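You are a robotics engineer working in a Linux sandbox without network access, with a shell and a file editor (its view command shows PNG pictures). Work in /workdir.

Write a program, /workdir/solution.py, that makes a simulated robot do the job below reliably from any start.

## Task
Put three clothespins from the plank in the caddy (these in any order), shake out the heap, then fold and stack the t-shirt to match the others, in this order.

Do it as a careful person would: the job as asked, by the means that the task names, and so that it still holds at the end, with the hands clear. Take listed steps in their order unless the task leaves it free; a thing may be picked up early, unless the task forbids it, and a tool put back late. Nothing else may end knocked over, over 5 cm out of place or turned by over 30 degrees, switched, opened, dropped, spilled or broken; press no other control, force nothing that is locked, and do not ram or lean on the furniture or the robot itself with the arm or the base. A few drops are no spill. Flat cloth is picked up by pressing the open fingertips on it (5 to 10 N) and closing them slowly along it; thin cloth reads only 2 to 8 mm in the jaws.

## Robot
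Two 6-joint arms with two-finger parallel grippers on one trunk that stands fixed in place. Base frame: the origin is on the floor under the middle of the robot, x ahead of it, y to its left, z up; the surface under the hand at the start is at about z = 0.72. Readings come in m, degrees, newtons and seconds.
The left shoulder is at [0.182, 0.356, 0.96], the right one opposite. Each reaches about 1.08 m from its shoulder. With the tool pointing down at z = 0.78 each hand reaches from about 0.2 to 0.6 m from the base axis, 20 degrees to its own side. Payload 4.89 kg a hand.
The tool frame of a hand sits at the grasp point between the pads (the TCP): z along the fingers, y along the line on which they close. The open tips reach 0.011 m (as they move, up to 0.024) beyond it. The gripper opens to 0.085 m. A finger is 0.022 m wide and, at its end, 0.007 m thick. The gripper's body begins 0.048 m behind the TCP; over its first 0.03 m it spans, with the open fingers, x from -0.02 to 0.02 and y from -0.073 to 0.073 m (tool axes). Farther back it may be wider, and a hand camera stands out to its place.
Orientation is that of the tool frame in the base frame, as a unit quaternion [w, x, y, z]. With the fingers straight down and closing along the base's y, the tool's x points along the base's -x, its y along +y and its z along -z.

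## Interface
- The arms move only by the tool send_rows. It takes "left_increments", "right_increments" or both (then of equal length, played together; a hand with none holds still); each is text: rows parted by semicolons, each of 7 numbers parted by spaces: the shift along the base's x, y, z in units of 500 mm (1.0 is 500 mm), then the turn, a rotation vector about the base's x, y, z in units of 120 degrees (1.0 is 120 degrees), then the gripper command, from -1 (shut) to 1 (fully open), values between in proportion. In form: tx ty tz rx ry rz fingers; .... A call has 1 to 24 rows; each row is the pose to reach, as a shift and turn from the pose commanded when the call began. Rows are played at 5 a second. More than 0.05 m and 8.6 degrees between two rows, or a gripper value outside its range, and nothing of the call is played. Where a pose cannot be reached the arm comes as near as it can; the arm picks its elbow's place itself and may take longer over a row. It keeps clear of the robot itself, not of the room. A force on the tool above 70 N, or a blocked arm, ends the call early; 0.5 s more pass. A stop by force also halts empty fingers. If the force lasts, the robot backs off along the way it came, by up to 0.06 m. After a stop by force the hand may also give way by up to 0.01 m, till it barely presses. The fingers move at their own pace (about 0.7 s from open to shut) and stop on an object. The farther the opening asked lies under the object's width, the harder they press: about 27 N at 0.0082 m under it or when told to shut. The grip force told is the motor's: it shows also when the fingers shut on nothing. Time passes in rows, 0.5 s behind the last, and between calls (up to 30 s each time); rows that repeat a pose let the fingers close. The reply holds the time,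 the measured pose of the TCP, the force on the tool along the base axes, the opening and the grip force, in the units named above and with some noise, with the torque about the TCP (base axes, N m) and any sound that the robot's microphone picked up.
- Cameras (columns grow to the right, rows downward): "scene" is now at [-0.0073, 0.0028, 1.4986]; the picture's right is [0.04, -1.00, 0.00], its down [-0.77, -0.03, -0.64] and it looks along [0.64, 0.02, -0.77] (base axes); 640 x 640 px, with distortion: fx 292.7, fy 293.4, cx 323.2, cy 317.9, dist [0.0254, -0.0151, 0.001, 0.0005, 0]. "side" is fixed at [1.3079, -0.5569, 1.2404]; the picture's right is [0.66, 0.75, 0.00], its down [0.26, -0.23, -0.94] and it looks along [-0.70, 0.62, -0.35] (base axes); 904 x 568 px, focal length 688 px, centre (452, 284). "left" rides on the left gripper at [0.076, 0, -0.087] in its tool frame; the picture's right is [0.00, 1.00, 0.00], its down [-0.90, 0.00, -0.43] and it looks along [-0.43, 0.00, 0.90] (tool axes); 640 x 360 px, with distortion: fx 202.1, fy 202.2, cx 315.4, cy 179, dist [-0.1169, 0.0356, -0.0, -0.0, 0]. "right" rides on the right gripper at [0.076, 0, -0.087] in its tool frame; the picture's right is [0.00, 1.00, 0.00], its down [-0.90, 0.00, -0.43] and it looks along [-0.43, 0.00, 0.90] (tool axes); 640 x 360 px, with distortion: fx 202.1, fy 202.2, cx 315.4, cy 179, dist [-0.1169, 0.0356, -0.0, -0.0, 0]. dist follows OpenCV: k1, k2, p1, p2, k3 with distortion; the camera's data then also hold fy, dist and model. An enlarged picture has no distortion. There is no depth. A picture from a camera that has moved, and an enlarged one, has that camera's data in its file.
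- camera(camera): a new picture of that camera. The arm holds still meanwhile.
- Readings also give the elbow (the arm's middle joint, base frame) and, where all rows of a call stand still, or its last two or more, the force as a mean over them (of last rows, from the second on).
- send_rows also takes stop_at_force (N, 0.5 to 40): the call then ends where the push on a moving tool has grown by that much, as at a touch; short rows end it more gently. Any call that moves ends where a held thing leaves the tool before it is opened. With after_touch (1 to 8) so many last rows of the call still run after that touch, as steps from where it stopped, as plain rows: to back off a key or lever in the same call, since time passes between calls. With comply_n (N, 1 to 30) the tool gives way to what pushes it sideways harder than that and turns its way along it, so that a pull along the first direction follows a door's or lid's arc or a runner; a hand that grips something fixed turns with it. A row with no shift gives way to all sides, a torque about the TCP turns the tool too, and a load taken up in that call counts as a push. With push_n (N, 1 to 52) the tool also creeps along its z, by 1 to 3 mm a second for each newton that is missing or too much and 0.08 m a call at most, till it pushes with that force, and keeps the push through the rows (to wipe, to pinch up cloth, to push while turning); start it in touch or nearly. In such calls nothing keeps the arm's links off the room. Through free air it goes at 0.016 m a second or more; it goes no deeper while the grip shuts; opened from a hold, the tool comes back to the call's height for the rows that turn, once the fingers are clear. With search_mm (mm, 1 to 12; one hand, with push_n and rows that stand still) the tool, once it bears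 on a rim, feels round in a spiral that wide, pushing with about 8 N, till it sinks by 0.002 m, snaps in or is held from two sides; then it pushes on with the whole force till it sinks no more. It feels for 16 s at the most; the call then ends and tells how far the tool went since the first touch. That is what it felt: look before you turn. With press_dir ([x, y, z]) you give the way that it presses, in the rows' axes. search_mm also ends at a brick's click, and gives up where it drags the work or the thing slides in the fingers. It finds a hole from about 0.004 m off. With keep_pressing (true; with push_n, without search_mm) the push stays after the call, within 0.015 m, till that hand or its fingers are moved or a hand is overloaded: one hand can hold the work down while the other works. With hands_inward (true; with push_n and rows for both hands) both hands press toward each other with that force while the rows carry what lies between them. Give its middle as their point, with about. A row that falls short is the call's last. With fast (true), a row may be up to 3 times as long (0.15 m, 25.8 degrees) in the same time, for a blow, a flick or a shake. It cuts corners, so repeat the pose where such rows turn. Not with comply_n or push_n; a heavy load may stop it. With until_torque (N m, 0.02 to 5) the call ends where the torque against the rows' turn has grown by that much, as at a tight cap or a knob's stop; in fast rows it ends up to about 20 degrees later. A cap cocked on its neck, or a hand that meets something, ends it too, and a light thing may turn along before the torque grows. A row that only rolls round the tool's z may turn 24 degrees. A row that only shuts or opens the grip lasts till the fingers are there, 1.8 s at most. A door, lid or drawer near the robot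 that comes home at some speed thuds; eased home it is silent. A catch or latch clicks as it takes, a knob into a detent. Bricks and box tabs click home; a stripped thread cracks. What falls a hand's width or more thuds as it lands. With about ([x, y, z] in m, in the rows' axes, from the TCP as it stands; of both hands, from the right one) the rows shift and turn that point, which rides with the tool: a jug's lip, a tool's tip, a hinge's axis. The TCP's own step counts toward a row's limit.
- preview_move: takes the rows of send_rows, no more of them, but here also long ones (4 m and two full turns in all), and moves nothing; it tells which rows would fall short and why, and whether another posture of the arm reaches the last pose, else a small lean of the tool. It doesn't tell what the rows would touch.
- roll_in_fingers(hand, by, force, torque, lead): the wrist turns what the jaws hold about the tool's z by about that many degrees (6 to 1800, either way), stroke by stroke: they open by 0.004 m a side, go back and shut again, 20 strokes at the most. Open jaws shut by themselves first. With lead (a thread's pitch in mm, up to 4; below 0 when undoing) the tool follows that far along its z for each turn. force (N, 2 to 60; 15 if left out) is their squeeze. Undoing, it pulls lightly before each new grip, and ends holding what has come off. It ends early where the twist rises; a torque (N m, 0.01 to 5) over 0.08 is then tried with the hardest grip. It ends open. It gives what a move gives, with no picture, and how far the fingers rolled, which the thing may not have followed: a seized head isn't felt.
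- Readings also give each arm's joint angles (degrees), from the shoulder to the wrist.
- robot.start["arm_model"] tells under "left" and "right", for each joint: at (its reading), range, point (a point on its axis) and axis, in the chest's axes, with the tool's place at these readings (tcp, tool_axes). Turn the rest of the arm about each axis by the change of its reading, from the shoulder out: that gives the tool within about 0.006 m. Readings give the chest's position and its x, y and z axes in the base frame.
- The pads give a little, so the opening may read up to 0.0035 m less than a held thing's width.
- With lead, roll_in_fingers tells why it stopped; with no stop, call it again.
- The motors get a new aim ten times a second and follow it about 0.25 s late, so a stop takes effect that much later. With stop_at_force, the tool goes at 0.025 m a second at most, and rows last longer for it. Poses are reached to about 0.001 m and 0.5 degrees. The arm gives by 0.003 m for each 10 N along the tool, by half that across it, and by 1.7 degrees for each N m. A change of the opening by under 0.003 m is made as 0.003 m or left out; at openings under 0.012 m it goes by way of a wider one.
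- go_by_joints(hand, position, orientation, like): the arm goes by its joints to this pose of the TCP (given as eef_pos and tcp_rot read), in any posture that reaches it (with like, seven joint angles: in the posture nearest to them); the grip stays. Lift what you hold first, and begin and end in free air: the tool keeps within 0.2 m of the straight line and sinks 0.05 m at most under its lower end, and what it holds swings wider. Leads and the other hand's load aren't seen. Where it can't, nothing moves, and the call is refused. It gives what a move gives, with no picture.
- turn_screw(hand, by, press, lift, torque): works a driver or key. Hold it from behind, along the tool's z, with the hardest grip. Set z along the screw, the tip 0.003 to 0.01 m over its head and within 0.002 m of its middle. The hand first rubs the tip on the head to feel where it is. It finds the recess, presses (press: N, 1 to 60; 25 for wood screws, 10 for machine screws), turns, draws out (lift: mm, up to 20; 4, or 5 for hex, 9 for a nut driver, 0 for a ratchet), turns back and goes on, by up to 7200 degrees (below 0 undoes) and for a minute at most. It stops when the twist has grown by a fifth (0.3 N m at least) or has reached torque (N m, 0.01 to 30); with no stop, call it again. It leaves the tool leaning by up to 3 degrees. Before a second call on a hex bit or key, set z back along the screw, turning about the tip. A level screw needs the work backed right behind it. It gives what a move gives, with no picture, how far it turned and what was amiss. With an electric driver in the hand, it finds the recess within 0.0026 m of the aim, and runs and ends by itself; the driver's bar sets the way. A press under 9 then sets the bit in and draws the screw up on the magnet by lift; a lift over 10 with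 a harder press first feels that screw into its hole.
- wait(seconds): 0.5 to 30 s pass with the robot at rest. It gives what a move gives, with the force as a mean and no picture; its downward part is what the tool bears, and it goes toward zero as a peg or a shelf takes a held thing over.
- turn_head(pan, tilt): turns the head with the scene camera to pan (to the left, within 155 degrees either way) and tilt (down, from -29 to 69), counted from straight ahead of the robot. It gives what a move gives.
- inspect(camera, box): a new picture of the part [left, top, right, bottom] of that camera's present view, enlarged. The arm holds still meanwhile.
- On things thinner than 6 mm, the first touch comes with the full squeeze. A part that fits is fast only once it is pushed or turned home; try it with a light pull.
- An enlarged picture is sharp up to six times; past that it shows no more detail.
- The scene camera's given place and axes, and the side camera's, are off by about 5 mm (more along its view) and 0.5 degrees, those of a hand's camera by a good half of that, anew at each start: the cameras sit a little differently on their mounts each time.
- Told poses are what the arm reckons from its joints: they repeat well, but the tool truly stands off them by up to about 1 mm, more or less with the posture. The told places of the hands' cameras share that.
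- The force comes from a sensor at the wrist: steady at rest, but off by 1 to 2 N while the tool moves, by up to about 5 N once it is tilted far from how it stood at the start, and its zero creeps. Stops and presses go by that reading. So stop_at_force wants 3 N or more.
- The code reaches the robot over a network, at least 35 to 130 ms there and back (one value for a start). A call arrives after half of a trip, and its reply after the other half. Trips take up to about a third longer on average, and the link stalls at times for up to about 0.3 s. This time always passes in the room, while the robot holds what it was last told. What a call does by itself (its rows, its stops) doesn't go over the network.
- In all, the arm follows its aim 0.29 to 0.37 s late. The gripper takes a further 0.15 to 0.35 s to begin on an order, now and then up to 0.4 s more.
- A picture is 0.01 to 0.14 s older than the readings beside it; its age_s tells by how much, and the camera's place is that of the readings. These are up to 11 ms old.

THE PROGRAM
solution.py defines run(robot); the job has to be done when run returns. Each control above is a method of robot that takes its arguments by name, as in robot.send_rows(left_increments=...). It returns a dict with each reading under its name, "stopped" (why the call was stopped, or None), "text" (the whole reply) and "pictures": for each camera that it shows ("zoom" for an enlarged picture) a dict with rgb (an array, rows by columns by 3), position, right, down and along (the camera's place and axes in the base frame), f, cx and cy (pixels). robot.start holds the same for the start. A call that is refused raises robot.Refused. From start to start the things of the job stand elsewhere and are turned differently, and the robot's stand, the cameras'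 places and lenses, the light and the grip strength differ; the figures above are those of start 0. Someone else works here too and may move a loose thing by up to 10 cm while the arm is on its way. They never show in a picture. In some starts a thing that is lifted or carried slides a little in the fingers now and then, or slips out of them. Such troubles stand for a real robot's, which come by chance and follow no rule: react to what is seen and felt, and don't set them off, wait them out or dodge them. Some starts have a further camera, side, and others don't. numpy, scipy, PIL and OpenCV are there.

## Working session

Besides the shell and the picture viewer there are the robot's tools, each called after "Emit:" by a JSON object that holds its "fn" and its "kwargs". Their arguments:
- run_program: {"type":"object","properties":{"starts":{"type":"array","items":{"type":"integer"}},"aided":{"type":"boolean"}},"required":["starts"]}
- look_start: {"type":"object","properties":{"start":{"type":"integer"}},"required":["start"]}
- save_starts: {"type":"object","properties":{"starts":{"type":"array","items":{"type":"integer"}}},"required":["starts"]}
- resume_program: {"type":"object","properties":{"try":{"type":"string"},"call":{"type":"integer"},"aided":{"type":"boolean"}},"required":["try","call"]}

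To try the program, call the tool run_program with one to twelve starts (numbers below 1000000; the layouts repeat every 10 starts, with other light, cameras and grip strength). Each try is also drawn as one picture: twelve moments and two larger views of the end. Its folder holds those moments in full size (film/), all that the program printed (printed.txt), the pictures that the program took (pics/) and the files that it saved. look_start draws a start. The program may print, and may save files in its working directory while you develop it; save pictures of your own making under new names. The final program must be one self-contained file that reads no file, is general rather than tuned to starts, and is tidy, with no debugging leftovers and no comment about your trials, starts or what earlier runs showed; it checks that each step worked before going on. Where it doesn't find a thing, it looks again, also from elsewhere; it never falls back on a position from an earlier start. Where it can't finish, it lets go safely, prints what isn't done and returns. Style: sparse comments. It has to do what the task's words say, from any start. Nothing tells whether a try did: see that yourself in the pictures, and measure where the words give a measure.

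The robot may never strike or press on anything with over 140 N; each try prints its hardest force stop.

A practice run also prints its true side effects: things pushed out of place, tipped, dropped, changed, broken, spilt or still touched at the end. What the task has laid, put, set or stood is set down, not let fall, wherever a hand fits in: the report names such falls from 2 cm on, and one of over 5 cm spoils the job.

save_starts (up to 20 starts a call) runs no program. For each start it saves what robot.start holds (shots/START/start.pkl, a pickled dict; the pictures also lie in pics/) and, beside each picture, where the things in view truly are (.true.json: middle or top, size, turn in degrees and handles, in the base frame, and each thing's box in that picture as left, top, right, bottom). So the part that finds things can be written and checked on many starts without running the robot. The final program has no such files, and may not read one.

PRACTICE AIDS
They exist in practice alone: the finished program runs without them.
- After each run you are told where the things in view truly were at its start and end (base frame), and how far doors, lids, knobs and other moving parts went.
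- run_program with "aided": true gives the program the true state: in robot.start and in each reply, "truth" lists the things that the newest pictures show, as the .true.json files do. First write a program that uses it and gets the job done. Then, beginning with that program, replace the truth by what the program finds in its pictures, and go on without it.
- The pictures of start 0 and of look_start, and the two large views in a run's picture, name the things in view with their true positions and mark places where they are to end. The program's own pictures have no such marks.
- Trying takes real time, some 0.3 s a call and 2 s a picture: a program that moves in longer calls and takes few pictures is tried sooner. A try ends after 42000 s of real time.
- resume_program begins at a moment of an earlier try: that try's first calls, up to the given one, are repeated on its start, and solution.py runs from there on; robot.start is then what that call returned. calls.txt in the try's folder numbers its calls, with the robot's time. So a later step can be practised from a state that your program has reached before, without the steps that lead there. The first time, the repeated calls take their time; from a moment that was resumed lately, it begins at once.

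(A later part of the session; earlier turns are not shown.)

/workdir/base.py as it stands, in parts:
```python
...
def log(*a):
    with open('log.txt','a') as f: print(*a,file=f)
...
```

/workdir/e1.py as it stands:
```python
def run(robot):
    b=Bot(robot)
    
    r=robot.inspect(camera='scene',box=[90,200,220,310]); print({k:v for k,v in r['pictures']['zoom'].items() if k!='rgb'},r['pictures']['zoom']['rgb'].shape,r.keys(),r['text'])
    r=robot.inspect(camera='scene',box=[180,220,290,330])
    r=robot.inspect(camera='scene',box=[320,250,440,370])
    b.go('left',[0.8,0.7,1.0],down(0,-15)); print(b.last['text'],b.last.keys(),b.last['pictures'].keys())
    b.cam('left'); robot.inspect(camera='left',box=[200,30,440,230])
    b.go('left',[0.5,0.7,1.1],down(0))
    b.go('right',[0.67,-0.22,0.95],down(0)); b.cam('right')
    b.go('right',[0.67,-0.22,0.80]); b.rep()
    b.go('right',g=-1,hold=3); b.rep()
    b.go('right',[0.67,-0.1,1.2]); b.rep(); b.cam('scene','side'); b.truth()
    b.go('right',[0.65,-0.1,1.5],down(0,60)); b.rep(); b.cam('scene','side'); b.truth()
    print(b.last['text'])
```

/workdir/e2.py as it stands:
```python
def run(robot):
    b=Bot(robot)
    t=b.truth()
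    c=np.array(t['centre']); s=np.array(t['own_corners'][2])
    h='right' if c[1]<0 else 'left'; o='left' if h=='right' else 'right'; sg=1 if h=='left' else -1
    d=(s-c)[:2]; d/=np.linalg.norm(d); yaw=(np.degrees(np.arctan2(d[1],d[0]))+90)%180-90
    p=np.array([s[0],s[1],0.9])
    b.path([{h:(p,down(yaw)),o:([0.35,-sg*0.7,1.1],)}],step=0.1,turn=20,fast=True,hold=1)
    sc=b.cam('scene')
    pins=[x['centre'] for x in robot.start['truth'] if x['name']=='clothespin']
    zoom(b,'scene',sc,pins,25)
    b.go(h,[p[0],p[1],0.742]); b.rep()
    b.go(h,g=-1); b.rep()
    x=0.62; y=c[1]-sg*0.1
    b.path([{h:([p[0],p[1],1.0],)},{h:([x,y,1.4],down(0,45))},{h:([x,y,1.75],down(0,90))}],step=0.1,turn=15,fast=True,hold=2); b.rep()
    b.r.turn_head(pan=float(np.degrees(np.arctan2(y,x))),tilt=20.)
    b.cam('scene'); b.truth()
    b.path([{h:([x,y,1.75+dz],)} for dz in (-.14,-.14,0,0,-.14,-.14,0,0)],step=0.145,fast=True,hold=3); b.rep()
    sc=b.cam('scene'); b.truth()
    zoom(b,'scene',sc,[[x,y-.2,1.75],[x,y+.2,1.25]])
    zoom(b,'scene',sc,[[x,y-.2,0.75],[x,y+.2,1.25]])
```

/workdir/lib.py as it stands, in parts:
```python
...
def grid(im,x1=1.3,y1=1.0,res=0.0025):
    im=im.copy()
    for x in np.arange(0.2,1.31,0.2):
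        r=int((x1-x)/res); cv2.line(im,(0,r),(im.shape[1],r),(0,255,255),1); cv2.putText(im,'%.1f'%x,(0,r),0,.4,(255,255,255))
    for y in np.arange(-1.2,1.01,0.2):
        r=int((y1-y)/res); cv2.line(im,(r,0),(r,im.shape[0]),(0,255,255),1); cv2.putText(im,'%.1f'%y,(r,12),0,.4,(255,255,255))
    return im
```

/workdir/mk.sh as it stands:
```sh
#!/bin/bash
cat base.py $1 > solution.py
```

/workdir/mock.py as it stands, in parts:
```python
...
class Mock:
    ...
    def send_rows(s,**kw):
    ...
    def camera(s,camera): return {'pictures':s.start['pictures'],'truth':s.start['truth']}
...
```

View /workdir/v/m.jpg

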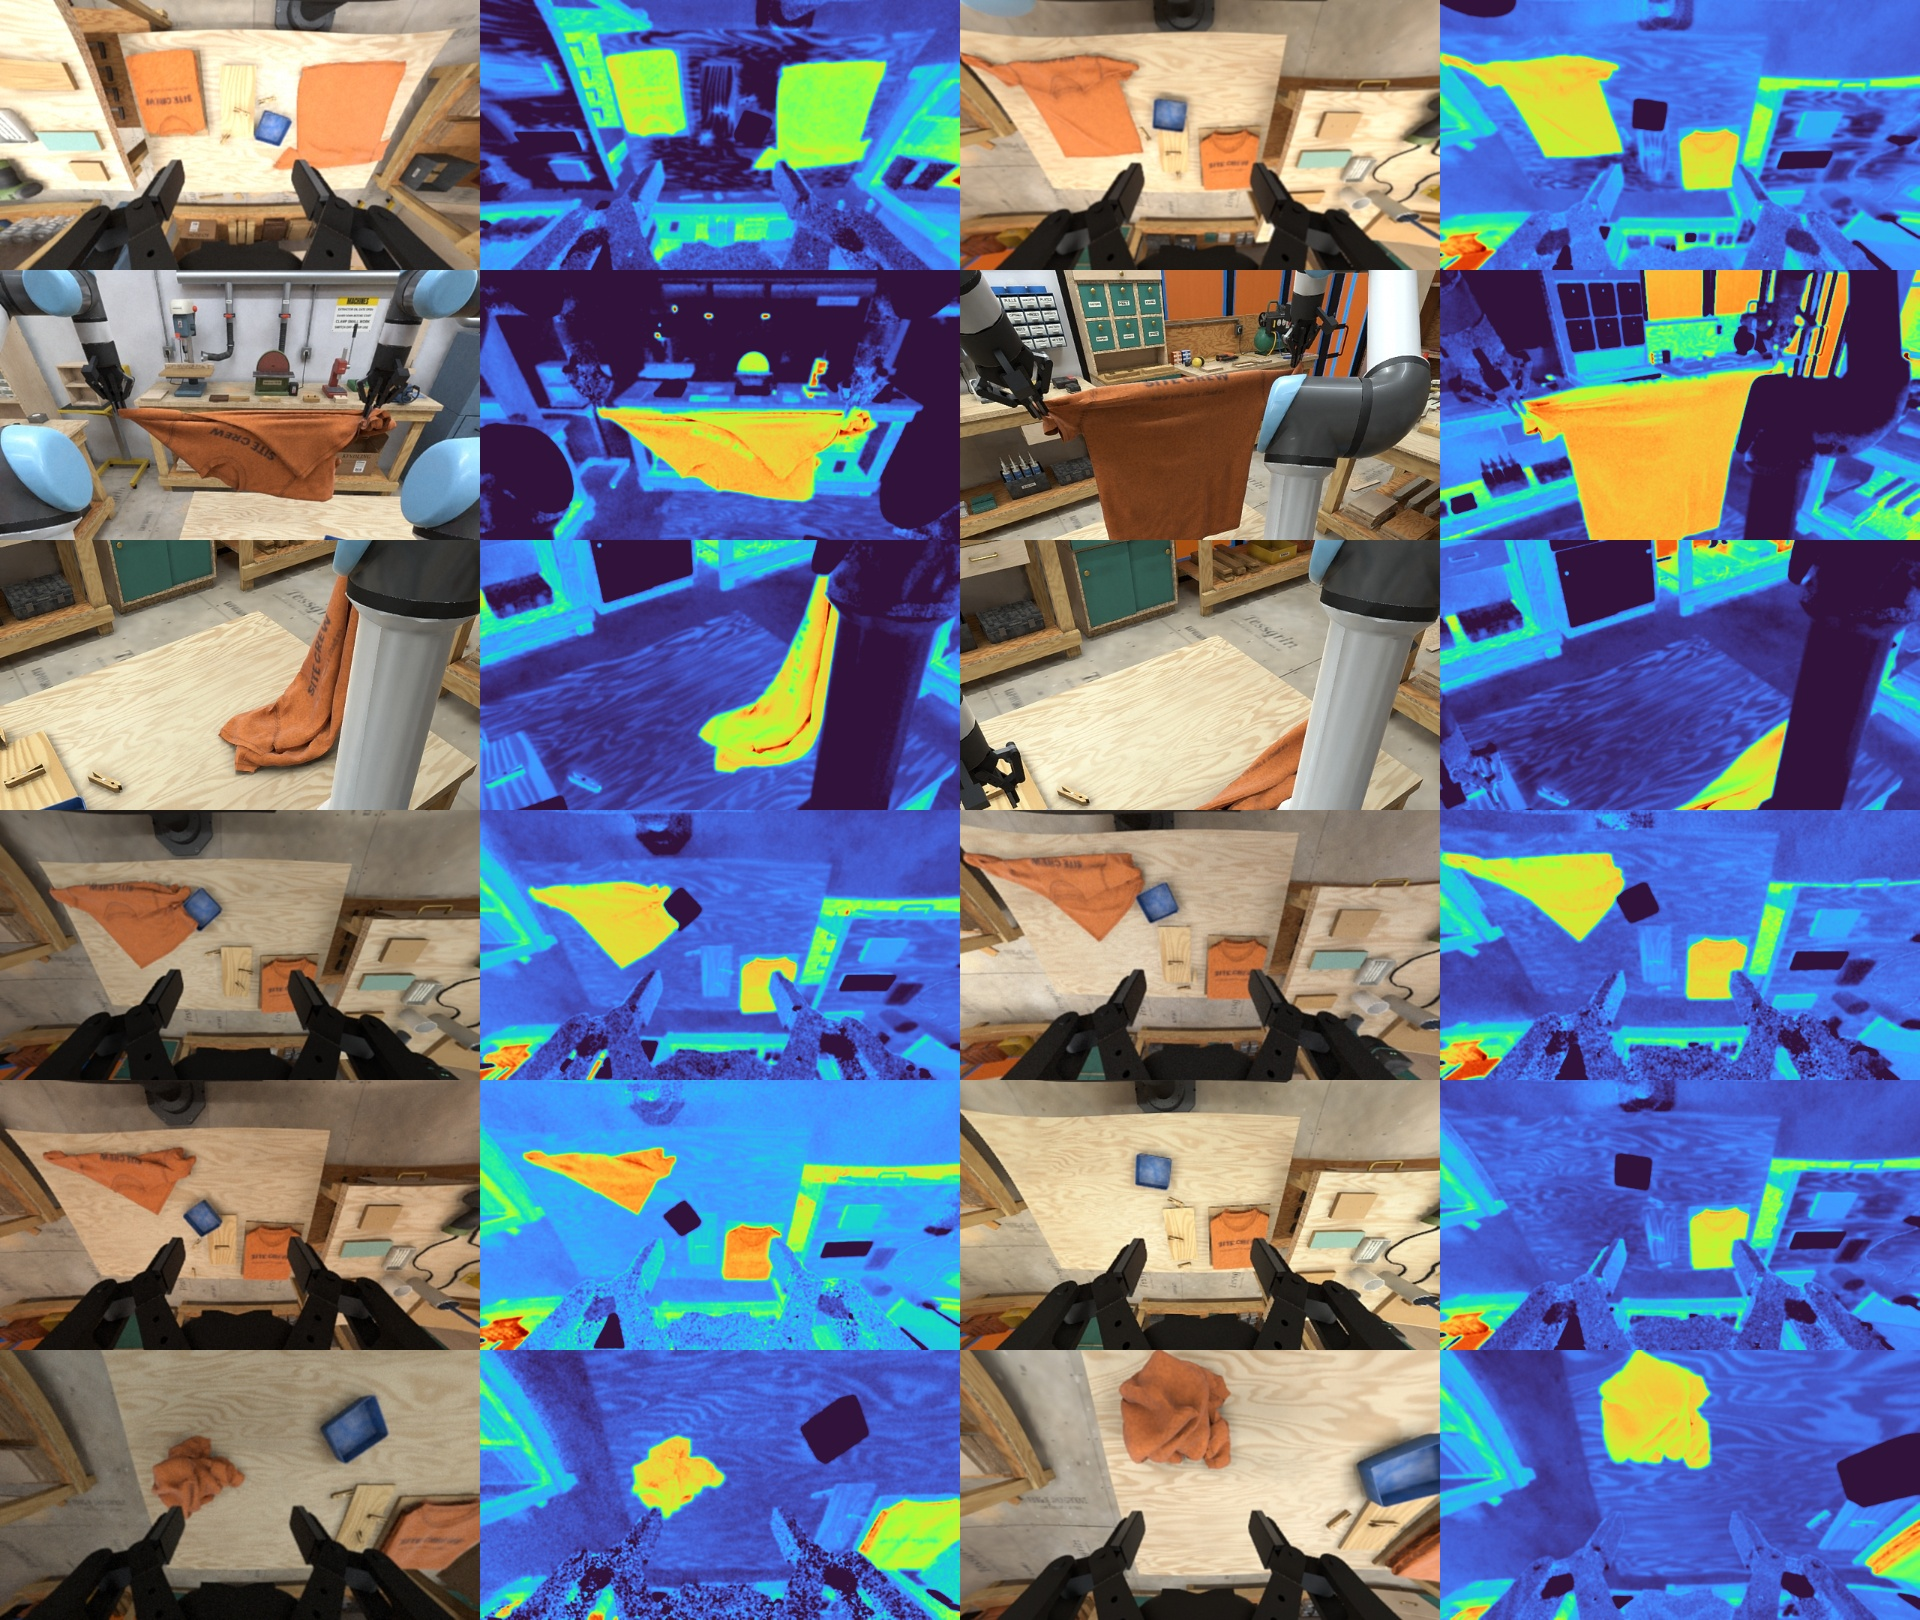

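```bash
mkdir -p /workdir/src /workdir/old; cd /workdir; mv base.py e1.py e2.py e3.py mock.py mk.sh old/; cp old/base.py /workdir/oldbase.py
cat > src/a_rig.py <<'E'
"""Clothespins into the caddy; then the t-shirt is shaken out, folded and put on its pile."""
import cv2
import numpy as np
from scipy.spatial.transform import Rotation

HANDS = ('left', 'right')
SIDE = {'left': 1, 'right': -1}
OTHER = {'left': 'right', 'right': 'left'}
AXIS = {hand: np.array([0.06, 0.42 * SIDE[hand]]) for hand in HANDS}
SHOULDER_Z = 0.96
TABLE_Z = 0.72
TIP = 0.024
OPEN = 0.085
DOWN = Rotation.from_matrix(np.diag([-1.0, 1.0, -1.0]))
TRAVEL, CARRY, LAY, FINE = 0.125, 0.085, 0.05, 0.025


class Trouble(Exception):
    """A step did not work."""


def norm(v):
    return np.linalg.norm(v, axis=-1)


def unit(v):
    return v / np.maximum(norm(v), 1e-9)[..., None]


def heading(v):
    return np.degrees(np.arctan2(v[..., 1], v[..., 0]))


def toward(degrees):
    return np.stack([np.cos(np.radians(degrees)), np.sin(np.radians(degrees))], -1)


def left_of(v):
    return np.stack([-v[..., 1], v[..., 0]], -1)


def wrap(degrees, period=360):
    return (degrees + period / 2) % period - period / 2


def to(xy=(None, None), z=None, yaw=None, tilt=(None, None), gap=None):
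    """A pose of the shut fingertips; tilt is the way they point, in degrees. What is left out stays."""
    return np.array([*xy, z, yaw, *tilt, gap], float)


def finger_axis(tilt):
    angle = np.radians(norm(tilt))[..., None]
    return np.concatenate([unit(tilt) * np.sin(angle), -np.cos(angle)], -1)


def rotation(pose):
    lean = Rotation.from_rotvec([pose[5], -pose[4], 0], degrees=True)
    return lean * Rotation.from_euler('z', pose[3], degrees=True) * DOWN


def tcp(pose):
    return pose[:3] - TIP * finger_axis(pose[4:6])


def arm_plane(hand, xy):
    offset = xy - AXIS[hand]
    return toward(heading(offset) + SIDE[hand] * np.degrees(np.arcsin(0.134 / np.maximum(norm(offset), 0.135))))


def stretch(hand, tip, tilt):
    """Distance from shoulder to wrist; the arm spans 0.13 to 0.817 m."""
    axis = finger_axis(tilt)
    centre = tip - (0.242 + TIP) * axis
    ahead = arm_plane(hand, centre[..., :2])
    across = np.concatenate([left_of(ahead), 0 * ahead[..., :1]], -1)
    wrist = centre - 0.1 * unit(np.cross(axis, across))
    out = ((wrist[..., :2] - AXIS[hand]) * ahead).sum(-1)
    return np.hypot(out, wrist[..., 2] - SHOULDER_Z) * np.sign(out + 0.05)


def strain(span):
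    return 1500 * np.maximum(span - 0.79, 0) + 20000 * np.maximum(span - 0.811, 0) + 6000 * np.maximum(0.17 - span, 0)


def within_reach(hand, poses):
    """Tilts each pose outward or inward as far as the arm needs to get there."""
    extra = np.arange(-45.0, 140)
    tilts = poses[:, None, 4:6] + extra[:, None] * arm_plane(hand, poses[:, None, :2])
    best = (np.abs(extra) + strain(stretch(hand, poses[:, None, :3], tilts))).argmin(1)
    poses = poses.copy()
    poses[:, 4:6] = tilts[np.arange(len(poses)), best]
    return poses


def grip_pose(hand, xy, z, yaws, penalties, pitches=(0, 10, 20, 27, 34, -10, -20, -27, -34, -42)):
    """The best of the given yaws, pitched only so that both fingertips stay level; with its cost."""
    yaw, pitch = (a.ravel() for a in np.meshgrid(yaws, pitches, indexing='ij'))
    tilt = toward(yaw) * pitch[:, None]
    tip = np.stack([0 * yaw + xy[0], 0 * yaw + xy[1], z + 0.011 * np.abs(np.sin(np.radians(pitch)))], -1)
    twist = np.abs(yaw - heading(xy - AXIS[hand]))
    cost = np.repeat(penalties, len(pitches)) + np.abs(pitch) + strain(stretch(hand, tip, tilt))
    cost += 10 * np.maximum(twist - 140, 0)
    best = cost.argmin()
    return to(xy, tip[best, 2], yaw[best], tilt[best]), cost[best]


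class Rig:
    """Both arms, moved along straight legs between poses."""

    def __init__(self, robot):
        self.robot = robot
        self.read = robot.start
        self.sent = {hand: self.measured(hand) for hand in HANDS}
        self.pose = {hand: pose.copy() for hand, pose in self.sent.items()}

    def measured(self, hand):
        w, x, y, z = self.read[hand + '_tcp_rot']
        turn = Rotation.from_quat([x, y, z, w])
        axis = turn.apply([0, 0, 1.0])
        tip = np.array(self.read[hand + '_eef_pos']) + TIP * axis
        tilt = unit(axis[:2]) * np.degrees(np.arccos(np.clip(-axis[2], -1, 1)))
        yaw = (rotation(to((0, 0), 0, 0, tilt)).inv() * turn * rotation(to((0, 0), 0, 0, (0, 0))).inv())
        yaw = (Rotation.from_rotvec([tilt[1], -tilt[0], 0], degrees=True).inv() * turn * DOWN).as_rotvec(degrees=True)[2]
        radial = heading(tip[:2] - AXIS[hand])
        gap = 0 if self.read[hand + '_gripper_force'] > 1.5 else self.gap(hand)
        return to(tip[:2], tip[2], radial + wrap(yaw - radial), tilt, gap)

    def gap(self, hand):
        return self.read[hand + '_finger_gap']

    def force(self, hand):
        return np.array(self.read[hand + '_force'], float)

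    def holds(self, hand):
        return self.pose[hand][6] == 0 and self.gap(hand) > 0.0012

    def picture(self, camera):
        return self.robot.camera(camera=camera)['pictures'][camera]

    def rows(self, legs):
        """Each leg gives poses by hand, and may give its 'pace' (m a row) or its least number of 'rows'."""
        now, last, rows = dict(self.pose), dict(self.sent), []
        for leg in legs:
            aim = {h: np.where(np.isnan(leg[h]), now[h], leg[h]) if h in leg else now[h] for h in HANDS}
            count = leg.get('rows', 1)
            for h in HANDS:
                change = aim[h] - now[h]
                count = max(count, norm(change[:3]) / leg.get('pace', TRAVEL), (abs(change[3]) + norm(change[4:6])) / 22)
            share = np.linspace(0, 1, int(np.ceil(count - 1e-6)) + 1)[1:, None]
            path = {h: within_reach(h, now[h] + share * (aim[h] - now[h])) if h in leg
                    else np.tile(last[h], (len(share), 1)) for h in HANDS}
            for i in range(len(share)):
                parts = int(np.ceil(max(max((rotation(path[h][i]) * rotation(last[h]).inv()).magnitude() / 0.41,
                                            norm(tcp(path[h][i]) - tcp(last[h])) / 0.14, 1) for h in HANDS)))
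                for part in range(1, parts + 1):
                    between = {h: last[h] + part / parts * (path[h][i] - last[h]) for h in HANDS}
                    rows.append({h: np.append(between[h][:6], aim[h][6]) for h in HANDS})
                last = rows[-1]
            now = aim
        return rows, now

    def move(self, *legs, touch=None):
        """Plays the legs. With touch (N) it may end at a contact, and tells whether it did."""
        hands = [h for h in HANDS if any(h in leg for leg in legs)]
        rows, self.pose = self.rows(legs)
        options = {'stop_at_force': touch} if touch else {'fast': True}
        for first in range(0, len(rows), 24):
            batch = rows[first:first + 24]
            text = {h + '_increments': '; '.join(self.row_text(self.sent[h], row[h]) for row in batch) for h in hands}
            self.read = self.robot.send_rows(**text, **options)
            self.sent = dict(batch[-1])
            stopped = self.read['stopped']
            for h in hands:
                found = np.append(self.measured(h)[:6], self.sent[h][6])
                if stopped or norm(found[:3] - self.sent[h][:3]) > 0.02:
                    self.sent[h] = found
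                if stopped:
                    self.pose[h] = found.copy()
            if stopped:
                if touch and 'left the tool' not in stopped:
                    return True
                raise Trouble(stopped)
        return False

    @staticmethod
    def row_text(start, pose):
        turn = (rotation(pose) * rotation(start).inv()).as_rotvec(degrees=True)
        values = [*(tcp(pose) - tcp(start)) / 0.5, *turn / 120, np.clip(2 * pose[6] / OPEN - 1, -1, 1)]
        return ' '.join('%.5f' % value for value in values)

    def nearest_yaw(self, hand, yaw, xy):
        """Of a yaw and its opposite, the one that is quicker to turn to and that the wrist allows at xy."""
        options = wrap(yaw, 180) + np.array([-180, 0, 180])
        twist = np.abs(options - heading(xy - AXIS[hand]))
        return options[(np.abs(options - self.pose[hand][3]) + 20 * np.maximum(twist - 115, 0)).argmin()]


E
sed -i '/yaw = (rotation(to((0, 0), 0, 0, tilt)).inv()/d' src/a_rig.py
cat > src/b_see.py <<'E'
def project(picture, points):
    offset = points - np.array(picture['position'])
    depth = np.maximum(offset @ np.array(picture['along']), 1e-3)
    x, y = offset @ np.array(picture['right']) / depth, offset @ np.array(picture['down']) / depth
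    if picture.get('dist') is not None:
        k1, k2, p1, p2, k3 = picture['dist']
        r2 = np.minimum(x * x + y * y, 6)
        scale = 1 + r2 * (k1 + r2 * (k2 + r2 * k3))
        x, y = x * scale + 2 * p1 * x * y + p2 * (r2 + 2 * x * x), y * scale + p1 * (r2 + 2 * y * y) + 2 * p2 * x * y
    return np.stack([picture['f'] * x + picture['cx'], picture.get('fy', picture['f']) * y + picture['cy']], -1)


def sample(picture, points):
    """The picture's colours at a grid of points; black outside it."""
    pixels = np.clip(project(picture, points), -9, 9999).astype(np.float32)
    return cv2.remap(picture['rgb'], pixels[..., 0], pixels[..., 1], cv2.INTER_LINEAR).astype(np.float32)


def redness(colours):
    return np.log((colours[..., 0] + 4) / (colours[..., 1] + 4))


def disc(size):
    return cv2.getStructuringElement(cv2.MORPH_ELLIPSE, (size, size))


def opened(mask, size):
    return cv2.morphologyEx(mask.astype(np.uint8), cv2.MORPH_OPEN, disc(size)) > 0


def blobs(mask, least):
    """Connected parts of at least so many cells, the largest first."""
    count, labels, stats, _ = cv2.connectedComponentsWithStats(mask.astype(np.uint8))
    order = sorted(range(1, count), key=lambda i: -stats[i, cv2.CC_STAT_AREA])
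    return [labels == i for i in order if stats[i, cv2.CC_STAT_AREA] >= least]


class Box:
    """A rectangle on the table."""

    def __init__(self, centre, along, length, width):
        self.centre, self.along, self.length, self.width = np.array(centre, float), np.array(along, float), length, width

    def local(self, points):
        offset = points - self.centre
        return np.stack([offset @ self.along, offset @ left_of(self.along)], -1)

    def at(self, ahead, aside=0.0):
        return self.centre + ahead * self.along + aside * left_of(self.along)

    def distance(self, points):
        """Below zero inside."""
        beyond = np.abs(self.local(points)) - [self.length / 2, self.width / 2]
        return norm(np.maximum(beyond, 0)) + np.minimum(beyond.max(-1), 0)

    def corners(self):
        return np.array([self.at(a * self.length / 2, b * self.width / 2) for a, b in ((1, 1), (1, -1), (-1, -1), (-1, 1))])


class Grid:
    """Cells over a box, for looking at pictures from straight above."""

    def __init__(self, box, cell, margin=0.0):
        self.cell = cell
        ahead, aside = (np.arange(-size / 2 - margin, size / 2 + margin, cell) for size in (box.length, box.width))
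        self.xy = box.at(ahead[:, None, None], aside[None, :, None])

    def warp(self, picture, z):
        return sample(picture, np.dstack([self.xy, np.full(self.xy.shape[:2], z)]))


def cloth_mask(colours):
    colours = cv2.GaussianBlur(colours, (0, 0), 0.8)
    red, lit = redness(colours), colours[..., 0] > 45
    if lit.sum() < 50:
        return lit
    return opened(lit & (red > np.percentile(red[lit], 25) + 0.29), 3)


def print_area(colours, mask, cell):
    """Area of lettering on the cloth: darker and less red than around it, as shadows in folds are not."""
    colours = cv2.GaussianBlur(colours, (0, 0), 0.7)
    inner = cv2.erode(cv2.morphologyEx(mask.astype(np.uint8), cv2.MORPH_CLOSE, disc(9)), disc(int(0.04 / cell) | 1)) > 0
    size = int(0.09 / cell) | 1
    around = cv2.medianBlur(np.clip(colours, 0, 255).astype(np.uint8), size).astype(np.float32)
    ink = (colours[..., 0] < 0.86 * around[..., 0]) & (redness(colours) < redness(around) - 0.025)
    return (ink & inner).sum() * cell ** 2


def tip_of(points, score):
    """The point with the highest score, and the way from it into the cloth."""
    tip = points[np.argsort(score)[-6:]].mean(0)
    return tip, unit(points[norm(points - tip) < 0.07].mean(0) - tip)


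def outline(local, ahead, half=0.015):
    """Right and left edge of a band across points in a garment's frame."""
    aside = local[np.abs(local[:, 0] - ahead) < half, 1]
    if len(aside) < 20:
        raise Trouble('the shirt is not where its outline should be')
    low, high = np.percentile(aside, [1, 99])
    return np.array([low, high]) + (high - low) * np.array([-0.01, 0.01])


def find_hem(points, width):
    """Best fit of a square end of this width, with its body away from the robot: its frame and score."""
    cell, depth = 0.006, 0.3
    ahead, aside = np.meshgrid(np.arange(-0.05, depth, cell), np.arange(-width / 2 - 0.05, width / 2 + 0.05, cell), indexing='ij')
    inward = np.minimum(ahead, width / 2 - np.abs(aside))
    inside, outside = (inward > 0.008) & (inward < 0.045), inward < -0.008
    template = (inside / inside.sum() - outside / outside.sum()).astype(np.float32)
    best = (-1, None)
    for angle in np.arange(-85, 86, 2.5):
        frame = Box(points.mean(0), toward(angle), 0, 0)
        cells = np.clip(np.round(frame.local(points) / cell).astype(int) + 100, 0, 199)
        image = np.zeros((200, 200), np.float32)
        image[cells[:, 0], cells[:, 1]] = 1
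        _, score, _, (column, row) = cv2.minMaxLoc(cv2.matchTemplate(image, template, cv2.TM_CCORR))
        if score > best[0]:
            middle = frame.at((row - 100) * cell - ahead[0, 0], (column - 100) * cell - aside[0, 0])
            best = (score, Box(middle, frame.along, 0, width))
    return best[1], best[0]


E
cat > src/d_shirt.py <<'E'
BODY_WIDTH, BODY_LENGTH, SLEEVE_SPAN, SLEEVE_AT = 0.475, 0.68, 0.69, 0.51
JAW = 0.046


class Shirt:
    """Shakes the heap out, lays it face down, folds it and stacks it."""

    def __init__(self, rig, scene):
        self.rig, self.scene = rig, scene
        self.outer = 'left' if scene.heap[1] > scene.pile.centre[1] else 'right'
        self.inner, self.side = OTHER[self.outer], SIDE[self.outer]
        table = scene.table
        self.near = table.centre[0] - table.length / 2
        self.end = table.centre[1] + self.side * table.width / 2
        blocked = np.vstack([scene.caddy.corners(), scene.plank.corners()])[:, 1]
        self.limit = self.side * (self.side * blocked).max()
        self.middle = (self.end + self.limit) / 2
        self.grid = Grid(table, 0.003, 0.01)
        self.free = scene.pile.distance(self.grid.xy) > 0.07
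        self.spot = self.plan_spot()
        self.points, self.ink = None, 0.0

    def plan_spot(self):
        """Middle of the hem and direction of a flat shirt that is clear of things and within reach."""
        scene = self.scene
        x, y, angle = (a.ravel() for a in np.meshgrid(self.near + np.arange(0.02, 0.2, 0.01),
                                                      self.middle + np.arange(-0.25, 0.25, 0.01), np.arange(-35, 36, 2.5)))
        hem, along = np.stack([x, y], -1), toward(angle)

        def at(ahead, aside):
            return hem + ahead * along + aside * left_of(along)

        def over(value):
            return np.maximum(value, 0)

        cost = 0.0004 * np.abs(angle) + 0.1 * x
        for hand, s in SIDE.items():
            for ahead in np.arange(0, 0.63, 0.05):
                edge = at(ahead, s * BODY_WIDTH / 2)
                cost += 2 * over(scene.table.distance(edge) + 0.025) + 2 * over(0.04 - scene.caddy.distance(edge))
                cost += 0.3 * over(0.01 - scene.plank.distance(edge))
            for edge in (at(SLEEVE_AT, s * SLEEVE_SPAN / 2), at(0.42, s * 0.27), at(0.46, s * 0.31)):
                cost += 0.3 * over(scene.table.distance(edge) + 0.01) + 2 * over(0.03 - scene.caddy.distance(edge))
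                cost += 0.1 * over(0.01 - scene.plank.distance(edge))
            cost += 2 * over(scene.table.distance(at(BODY_LENGTH, s * 0.12)) + 0.02)
            cost += 2 * over(norm(at(BODY_LENGTH, s * 0.22) - AXIS[hand]) - 0.99)
            cost += over(norm(at(0.58, s * 0.1) - AXIS[hand]) - 0.95)
            cost += 4 * over(0.3 - norm(at(0, s * 0.22) - AXIS[hand]))
        cost += 2 * over(norm(at(0.33, 0) - AXIS[self.inner]) - 0.92)
        return Box(hem[cost.argmin()], along[cost.argmin()], 0, BODY_WIDTH)

    def see(self, hands, z=TABLE_Z + 0.004):
        """The cloth on the table, from the cameras of these hands."""
        mask, self.ink = False, 0.0
        for hand in hands:
            colours = self.grid.warp(self.rig.picture(hand), z)
            seen = cloth_mask(colours) & self.free
            mask = mask | seen
            self.ink = max(self.ink, print_area(colours, seen, self.grid.cell))
        parts = blobs(mask, 400)
        if not parts:
            raise Trouble('the shirt is not in sight')
        self.points = self.grid.xy[parts[0]]
        return self.points

    def hover(self, hand, xy, yaw, height=0.3):
        """A pose from which the hand's camera has xy in the clear middle of its view."""
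        yaw = self.rig.nearest_yaw(hand, yaw, xy)
        return to(xy + (0.05 - 0.1 * height) * toward(yaw), TABLE_Z + height, yaw, (0, 0), OPEN)

    def overview(self, centre, along, *before, spread=0.19, height=0.42, z=TABLE_Z + 0.004):
        """Both hands look down on the garment, each from its own side."""
        poses = {}
        for hand, s in SIDE.items():
            xy = centre + s * spread * left_of(along)
            xy = AXIS[hand] + unit(xy - AXIS[hand]) * min(norm(xy - AXIS[hand]), 0.86)
            poses[hand] = to(xy, TABLE_Z + height, heading(along) - 90 * s, (0, 0), OPEN)
        self.rig.move(*before, poses)
        return self.see(HANDS, z)

    def pinch(self, edges, jaw=JAW, slack=20, sweep=True, depth=0.002, yaws=None):
        """Takes up cloth at {hand: (edge point, way into the cloth)}; tells whether every hand has some."""
        rig, poses, ways = self.rig, {}, {}
        turns = np.arange(-slack, slack + 1, 5.0)
        for hand, (edge, inward) in edges.items():
            xy = edge + (jaw / 2 - 0.007) * inward
            on_plank = self.scene.plank.distance(xy + np.outer([-0.5, 0, 0.5], inward) * jaw).min() < 0.008
            z = (self.scene.plank_z if on_plank else TABLE_Z) - depth
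            if yaws:
                options, penalties = yaws[hand] + turns, 0.7 * np.abs(turns)
            else:
                options = (wrap(heading(inward) + 90, 180) + np.array([-180, 0, 180])[:, None] + turns).ravel()
                penalties = 0.7 * np.abs(np.tile(turns, 3)) + 0.1 * np.abs(options - rig.pose[hand][3])
            poses[hand], cost = grip_pose(hand, xy, z, options, penalties)
            if cost > 250:
                raise Trouble('the cloth is out of reach')
            closing = toward(poses[hand][3] + 90)
            ways[hand] = closing * np.sign(closing @ inward) * (jaw / 2 - 0.003) * sweep

        def leg(up, share, gap, **options):
            return {h: to(p[:2] + share * ways[h], p[2] + up, p[3], p[4:6], gap) for h, p in poses.items()} | options

        # The hand follows the closing, so that the finger on the cloth stands still and the shirt stays put.
        rig.move(leg(0.09, 0, jaw), leg(0.045, 0, jaw), leg(0.018, 0, jaw), leg(0.006, 0, jaw), leg(0, 0, jaw, rows=2),
                 leg(0, 0.35, 0.65 * jaw), leg(0, 0.7, 0.3 * jaw), leg(0.001, 1, 0.01), leg(0.001, 1, 0), leg(0.001, 1, 0))
        return all(rig.holds(hand) for hand in edges)

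    def let_go(self, hands, gap=0.05, up=0.08):
        """The legs that open these hands and lift them off."""
        return [{h: to(gap=gap) for h in hands}, {h: to(z=self.rig.pose[h][2] + up) for h in hands} | {'pace': 0.04}]

    def take(self, find, thickest=0.02, **options):
        """Pinches where find() says, with a new look and a firmer press after a miss."""
        for attempt in range(3):
            edges = find()
            looked = {hand: self.rig.pose[hand].copy() for hand in edges}
            if self.pinch(edges, depth=0.002 + 0.0012 * attempt, **options):
                if attempt or all(self.rig.gap(hand) < thickest for hand in edges):
                    return
            self.rig.move(*self.let_go(edges), looked)
        raise Trouble('the fingers get no hold of the cloth')

    def pair(self, centre, across, width, z, yaws=None, **options):
        """Both hands on a line that runs from the right one to the left one."""
        return {hand: to(centre + s * width / 2 * across, z, yaws and yaws[hand], (0, 0)) for hand, s in SIDE.items()} | options

    def span(self):
        return norm(self.rig.pose['left'][:3] - self.rig.pose['right'][:3])

    def tauten(self, centre, across, z, width, most):
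        """Draws the hands apart until the cloth between them is just taut; gives that width."""
        def tension():
            return (self.rig.force('right') - self.rig.force('left'))[:2] @ across / 2

        slack, step = tension(), 0.05
        while width < most:
            width, step = width + step, 0.03
            self.rig.move(self.pair(centre, across, width, z, rows=2))
            pull = tension() - slack
            if pull > 1.2:
                return width - min(max(pull - 2.5, 0) / 150, 0.04)
        return width

    @staticmethod
    def shake(leg, z, stroke=0.08):
        """Legs for two sharp strokes down from z and back."""
        return [leg(z - down) for down in (stroke, 0, stroke, 0, 0)]

    def hang_up(self):
        """The outer hand lifts the heap by its farthest corner, shakes it and trails its lowest tip on the table."""
        rig, hand = self.rig, self.outer
        rig.move({hand: self.hover(hand, self.scene.heap, 0, 0.42)})

        def corner():
            points = self.see([hand], TABLE_Z + 0.015)
            score = norm(points - points.mean(0)) - np.maximum(norm(points - AXIS[hand]) - 0.95, 0)
            return {hand: tip_of(points, score - 5 * np.maximum(self.scene.table.distance(points) + 0.02, 0))}

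        self.take(corner, jaw=0.06, slack=40, thickest=OPEN)
        top = np.array([self.near + 0.14, self.limit + self.side * 0.16])
        top[0] = max(top[0], AXIS[hand][0] + np.sqrt(max(0.5 ** 2 - (top[1] - AXIS[hand][1]) ** 2, 0)))
        way = unit(np.array([self.near + 0.66, self.end - self.side * 0.1]) - top)
        yaw = rig.nearest_yaw(hand, heading(top - AXIS[hand]), top)
        start = rig.pose[hand][:2]
        rig.move({hand: to(z=TABLE_Z + 0.06), 'pace': 0.03}, {hand: to(start + 0.3 * (top - start), 1.15), 'pace': CARRY},
                 {hand: to(top, 1.6, yaw, 45 * arm_plane(hand, top))}, *self.shake(lambda z: {hand: to(z=z)}, 1.6))
        tip = top + 0.1 * way
        rig.move({hand: to(top + 0.1 * way, 1.49), 'pace': CARRY}, {hand: to(top + 0.35 * way, 1.31), 'pace': CARRY},
                 {hand: to(top + 0.58 * way, 1.2, tilt=20 * way), 'pace': CARRY},
                 {self.inner: self.hover(self.inner, tip, heading(way) + 90, 0.25)})

        def lowest():
            points = self.see([self.inner])
            return {self.inner: tip_of(points, -(points @ way))}

        self.take(lowest, slack=45, thickest=0.009)

    def open_diagonal(self):
        """Stretches the shirt between two opposite corners, lays it down and takes the corner that trails."""
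        rig, outer, inner = self.rig, self.outer, self.inner
        across, y = np.array([0.0, 1.0]), self.middle + self.side * 0.03
        centre, width = np.array([self.near + 0.45, y]), min(self.span(), 0.66)
        yaws = {hand: rig.nearest_yaw(hand, 0, centre + s * 0.35 * across) for hand, s in SIDE.items()}
        rig.move({inner: to(z=TABLE_Z + 0.06), 'pace': 0.03}, self.pair(centre, across, width, 1.36, yaws),
                 *self.shake(lambda z: self.pair(centre, across, width, z), 1.36))
        width = self.tauten(centre, across, 1.36, width, 0.76)
        first, last = np.array([self.near + 0.62, y]), np.array([self.near + 0.08, y])
        low = self.pair(last, across, width - 0.02, TABLE_Z + 0.04, pace=0.06)
        low[inner][2] += 0.1
        rig.move(*self.shake(lambda z: self.pair(centre, across, width, z), 1.36)[:-1],
                 self.pair(first, across, width, 1.24, pace=CARRY), low)
        far = np.array([self.near + 0.48, y - self.side * 0.05])
        rig.move(*self.let_go([outer]), {outer: self.hover(outer, far, 90, 0.28)})

        def trailing():
            points = self.see([outer])
            return {outer: tip_of(points, points @ toward(-12 * self.side))}

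        self.take(trailing, slack=45, thickest=0.009)

    def front_shows(self, centre, across, width, z):
        """Whether the print of the hanging shirt faces the robot."""
        aside, drop = np.arange(-width / 2, width / 2 + 0.1, 0.003), np.arange(0.02, 0.5, 0.003)
        line = centre + self.side * aside[:, None] * across
        points = np.dstack([np.tile(line, (len(drop), 1, 1)), np.tile(z - drop[:, None], len(aside))])
        colours = sample(self.rig.picture('scene'), points)
        red = redness(colours)
        return print_area(colours, (red > np.median(red) - 0.2) & (colours[..., 0] > 35), 0.003) > 0.0006

    def lay_by_side(self):
        """Lays the shirt, held along one side, face down and aslant, so that each hand can get at a hem corner."""
        rig = self.rig
        along = toward(self.side * 62)
        across, outward = self.side * along, -self.side * left_of(along)
        hem_y = self.side * max(self.side * self.limit + 0.05, self.side * self.end - 0.66, -0.3)
        far_corner = np.array([self.near + 0.47, hem_y])
        width = self.span()
        far = far_corner + along * (width / 2 + 0.02)
        centre = far - 0.2 * outward
        yaws = {h: rig.nearest_yaw(h, heading(across), centre + s * width / 2 * across) for h, s in SIDE.items()}
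        rig.move({self.outer: to(z=TABLE_Z + 0.06), 'pace': 0.03}, self.pair(centre, across, width - 0.04, 1.4, yaws),
                 *self.shake(lambda z: self.pair(centre, across, width - 0.04, z), 1.4))
        width = self.tauten(centre, across, 1.4, width - 0.04, 0.68)
        near = far - 0.45 * outward
        first, last = (far + 0.04 * outward, near) if self.front_shows(centre, across, width, 1.4) else (near - 0.06 * outward, far)
        rig.move(*self.shake(lambda z: self.pair(centre, across, width, z), 1.4)[:-1],
                 self.pair(first, across, width, 1.27, pace=CARRY), self.pair(first, across, width, 1.22),
                 self.pair(last, across, width, TABLE_Z + 0.03, pace=0.06))
        self.overview(far_corner - 0.23 * outward + 0.2 * along, toward(self.side * 30), *self.let_go(HANDS))

    def hem_corners(self):
        hem, score = find_hem(self.points, BODY_WIDTH)
        if score < 0.6:
            raise Trouble('no hem to be seen')
        local, edges = hem.local(self.points), {}
        for hand, s in SIDE.items():
            close = norm(local - [0, s * BODY_WIDTH / 2]) < 0.1
            corner = self.points[close][np.argsort(local[close] @ [-1, s])[-4:]].mean(0)
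            edges[hand] = (corner - s * 0.022 * left_of(hem.along) - 0.002 * hem.along, hem.along)
        return hem, edges

    def lay_by_hem(self):
        """Lifts the shirt by both hem corners, shakes it and lays it out flat with the hem toward the robot."""
        rig, spot = self.rig, self.spot
        looks = iter([lambda: None, lambda: self.see(HANDS), lambda: self.see(HANDS)])

        def corners():
            next(looks)()
            return self.hem_corners()[1]

        angle = heading(self.hem_corners()[0].along)
        self.take(corners, slack=30, yaws={h: angle - 90 * s for h, s in SIDE.items()})
        across, width = left_of(spot.along), min(self.span() + 0.01, BODY_WIDTH - 0.025)
        yaws = {h: heading(spot.along) - 90 * s for h, s in SIDE.items()}
        centre, top = spot.at(0.42), TABLE_Z + BODY_LENGTH
        between = (rig.pose['left'][:2] + rig.pose['right'][:2] + 2 * centre) / 4
        rig.move({h: to(z=TABLE_Z + 0.06) for h in HANDS} | {'pace': 0.03},
                 self.pair(between, toward((angle + heading(spot.along)) / 2 + 90), width - 0.01, 1.15, pace=CARRY),
                 self.pair(centre, across, width, top + 0.13, yaws),
                 *self.shake(lambda z: self.pair(centre, across, width, z), top + 0.13))
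        rig.move(self.pair(spot.at(BODY_LENGTH), across, width, top + 0.01, pace=0.06),
                 self.pair(spot.at(BODY_LENGTH - 0.08), across, width, top - 0.07, pace=LAY),
                 self.pair(spot.at(0.08), across, width, TABLE_Z + 0.06, pace=0.06),
                 self.pair(spot.at(0.02), across, width, TABLE_Z + 0.015, pace=0.04))
        self.overview(spot.at(0.34), spot.along, *self.let_go(HANDS))

    def flat_frame(self):
        """The frame of the flat shirt, from the middle of its hem toward its collar; and its length."""
        hem, score = find_hem(self.points, BODY_WIDTH)
        local = hem.local(self.points)
        stations = np.arange(0.05, 0.38, 0.04)
        edges = np.array([outline(local, ahead) for ahead in stations])
        slope, offset = np.polyfit(stations, edges.mean(1), 1)
        frame = Box(hem.at(0, offset), unit(hem.at(1, slope) - hem.centre), 0, np.diff(edges).mean())
        local = frame.local(self.points)
        start = np.percentile(local[np.abs(local[:, 1]) < 0.14, 0], 0.5) - 0.003
        frame.centre = frame.at(start)
        frame.length = min(local[np.abs(local[:, 1] - s * 0.1) < 0.02, 0].max() for s in (1, -1)) - start
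        return frame, score

    def turn_over(self, hand, end, height, tilt):
        """Legs that carry a pinched edge over in an arc."""
        start = self.rig.pose[hand]
        radius = norm(end - start[:2]) / 2
        legs = []
        for angle in np.linspace(0, np.pi, 5 + int(radius / 0.03))[1:]:
            share = (1 - np.cos(angle)) / 2
            z = start[2] + share * (height - start[2]) + 0.72 * radius * np.sin(angle)
            legs.append({hand: to(start[:2] + share * (end - start[:2]), z, tilt=start[4:6] + share * (tilt - start[4:6]))})
        return legs

    def fold_in(self, frame, edges):
        """Pinches these edges and turns each over the fold line on its side."""
        rig, across, half = self.rig, left_of(frame.along), self.scene.pile.width / 2 - 0.004
        if not self.pinch(edges, sweep=len(edges) == 1):
            rig.move(*self.let_go(edges))
            return
        legs = []
        for hand, (edge, inward) in edges.items():
            s = SIDE[hand]
            ahead, aside = frame.local(edge + (JAW - 0.012) * inward)
            end = frame.at(ahead, s * (2 * half + 0.01) - aside)
            legs += self.turn_over(hand, end, TABLE_Z + 0.022, s * 15 * across)
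            legs += [{hand: to()}, {hand: to(gap=0.04)}, {hand: to(z=TABLE_Z + 0.09), 'pace': 0.04},
                     {hand: to(frame.at(ahead, s * 0.25), TABLE_Z + 0.16, tilt=(0, 0))}]
        rig.move(*legs)

    def fold_sides(self, frame):
        across = left_of(frame.along)

        def hem_edges():
            sides = outline(frame.local(self.points), 0.04)
            return {h: (frame.at(0.04, sides[int(s > 0)]), -s * across) for h, s in SIDE.items()
                    if s * sides[int(s > 0)] > self.scene.pile.width / 2 + 0.05}

        def sleeves():
            local, edges = frame.local(self.points), {}
            upper = local[:, 0] > 0.4
            for hand, s in SIDE.items():
                on_table = 5 * np.maximum(self.scene.table.distance(self.points[upper]) + 0.012, 0)
                tip, _ = tip_of(self.points[upper], s * local[upper, 1] - on_table - 0.1 * np.abs(local[upper, 0] - SLEEVE_AT))
                if s * frame.local(tip)[1] > self.scene.pile.width / 2 + 0.05:
                    edges[hand] = (tip, -s * across)
            return edges

        for find in self.fold_order(hem_edges, sleeves):
            edges = find()
            if edges:
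                self.fold_in(frame, edges)
                self.overview(frame.at(0.34), frame.along, height=0.3)

    def fold_order(self, hem_edges, sleeves):
        return hem_edges, sleeves, hem_edges, sleeves

    def fold_up(self, frame):
        """Turns the hem end of the strip over toward the collar."""
        rig, along = self.rig, frame.along
        looks = iter([lambda: None, lambda: self.see(HANDS), lambda: self.see(HANDS)])

        def corners():
            next(looks)()
            local, edges = frame.local(self.points), {}
            sides = outline(local, 0.05)
            for hand, s in SIDE.items():
                aside = sides[int(s > 0)] - s * 0.04
                edges[hand] = (frame.at(np.percentile(local[np.abs(local[:, 1] - aside) < 0.012, 0], 0.5), aside), along)
            self.grips = edges
            return edges

        self.take(corners, slack=0, yaws={h: heading(along) - 90 * s for h, s in SIDE.items()})
        local = frame.local(self.points)
        collar = np.mean([local[np.abs(local[:, 1] - s * 0.1) < 0.02, 0].max() for s in (1, -1)])
        fold = collar - (self.scene.pile.length - 0.005)
        arcs = []
        for hand in HANDS:
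            held = frame.local(self.grips[hand][0])[0] + JAW - 0.012
            end = frame.at(2 * fold - held - 0.014, frame.local(rig.pose[hand][:2])[1])
            arcs.append(self.turn_over(hand, end, TABLE_Z + 0.04, -20 * along))
        count = min(map(len, arcs))
        rig.move(*[a | b for a, b in zip(arcs[0][-count:], arcs[1][-count:])], {h: to() for h in HANDS})
        self.overview(frame.at(0.5), along, *self.let_go(HANDS, 0.04), height=0.3, z=TABLE_Z + 0.015)

    def stack(self, frame):
        """Lifts the folded shirt by its fold, and lays it on the pile collar first, which turns it face up."""
        rig, hand, pile, along = self.rig, self.inner, self.scene.pile, frame.along
        looks = iter([lambda: None, lambda: self.see(HANDS), lambda: self.see(HANDS)])
        turn = wrap(heading(pile.along) - heading(along))
        yaw = heading(along) - 90 * SIDE[hand]
        if abs(turn) > 90:
            turn = 180 * SIDE[hand] + wrap(turn + 180)

        def fold_edge():
            next(looks)()
            local = frame.local(self.points)
            start = np.percentile(local[:, 0], 1)
            aside = outline(local, start + 0.06).mean()
            self.length = np.percentile(local[:, 0], 99.5) - start
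            return {hand: (frame.at(local[np.abs(local[:, 1] - aside) < 0.03, 0].min(), aside), along)}

        park = to(np.array([0.45, self.end + self.side * 0.1]), 1.15)
        rig.move({self.outer: park})
        self.take(fold_edge, jaw=0.06, slack=25, thickest=OPEN, yaws={hand: yaw})
        length = self.length - 0.04
        start = rig.pose[hand].copy()
        legs = [{hand: to(start[:2] + length * (1 - np.cos(a)) * along, TABLE_Z + length * np.sin(a)), 'pace': LAY}
                for a in np.radians([20, 40, 60])]
        top = self.scene.pile_z
        first, last = pile.at(-pile.length / 2 - 0.02), pile.at(pile.length / 2 - 0.035)
        rig.move(*legs, {hand: to(start[:2] + 0.6 * length * along, top + length + 0.08, tilt=(0, 0)), 'pace': LAY},
                 {hand: to(first, yaw=start[3] + turn), 'pace': 0.07}, {hand: to(), 'rows': 3})
        rig.move({hand: to(first, top + length + 0.01), 'pace': 0.035},
                 {hand: to(last, top + 0.035, tilt=-25 * pile.along), 'pace': 0.035}, {hand: to()})
        back = -0.08 * finger_axis(rig.sent[hand][4:6])
        rig.move({hand: to(gap=0.05)}, {hand: to(last + back[:2], top + 0.045 + back[2]), 'pace': 0.03},
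                 {hand: self.hover(hand, pile.at(-0.05), 90, 0.4)})

    def do(self):
        self.hang_up()
        self.open_diagonal()
        self.lay_by_side()
        self.lay_by_hem()
        frame, score = self.flat_frame()
        self.fold_sides(frame)
        self.fold_up(frame)
        self.stack(frame)


E
```

```text
(no output)
```

```bash
cd /workdir; python3 - <<'E'
import json,glob
for n in range(10):
    d={}
    for f in glob.glob(f'shots/{n}/pics/*.true.json')+glob.glob(f'shots/{n+10}/pics/*.true.json'):
        for t in json.load(open(f))['things']:
            if t['name'] in('plank','caddy','shirt board'): d[t['name']]=(t['centre'],t['yaw'])
            if t['name'].startswith('folded') and t['centre'][2]>.755: d['pile']=(t['centre'],t['yaw'])
    print(n,d)
E
grep -l "folded orange" runs/*/log.txt runs/*/printed.txt | head
```

```text
0 {}
1 {'plank': ([0.759, 0.293, 0.727], 89.0), 'pile': ([0.838, 0.592, 0.763], 90.0), 'caddy': ([0.489, 0.235, 0.742], 23.0), 'shirt board': ([0.83, 0.596, 0.727], 88.0)}
2 {'caddy': ([0.59, -0.027, 0.754], 172.0), 'plank': ([0.766, -0.028, 0.727], 90.0), 'pile': ([0.851, 0.253, 0.763], 94.0), 'shirt board': ([0.842, 0.256, 0.727], 93.0)}
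3 {'plank': ([0.545, -0.52, 0.727], -90.0), 'caddy': ([0.655, -0.36, 0.742], -108.0), 'pile': ([0.508, -0.81, 0.763], -87.0)}
4 {'caddy': ([0.762, 0.195, 0.753], 64.0), 'plank': ([0.86, 0.295, 0.727], 86.0), 'pile': ([0.925, 0.583, 0.763], 91.0), 'shirt board': ([0.916, 0.587, 0.727], 90.0)}
5 {'caddy': ([0.701, 0.299, 0.755], 126.0)}
6 {'plank': ([0.581, -0.614, 0.727], -89.0), 'pile': ([0.474, -0.88, 0.763], -89.0)}
7 {'caddy': ([0.48, 0.06, 0.742], -13.0)}
8 {'caddy': ([0.458, 0.45, 0.742], -15.0), 'plank': ([0.834, 0.417, 0.727], 84.0)}
9 {'caddy': ([0.617, 0.219, 0.752], -69.0), 'plank': ([0.764, 0.318, 0.727], 83.0), 'pile': ([0.812, 0.601, 0.763], 98.0), 'shirt board': ([0.804, 0.604, 0.727], 97.0)}
```

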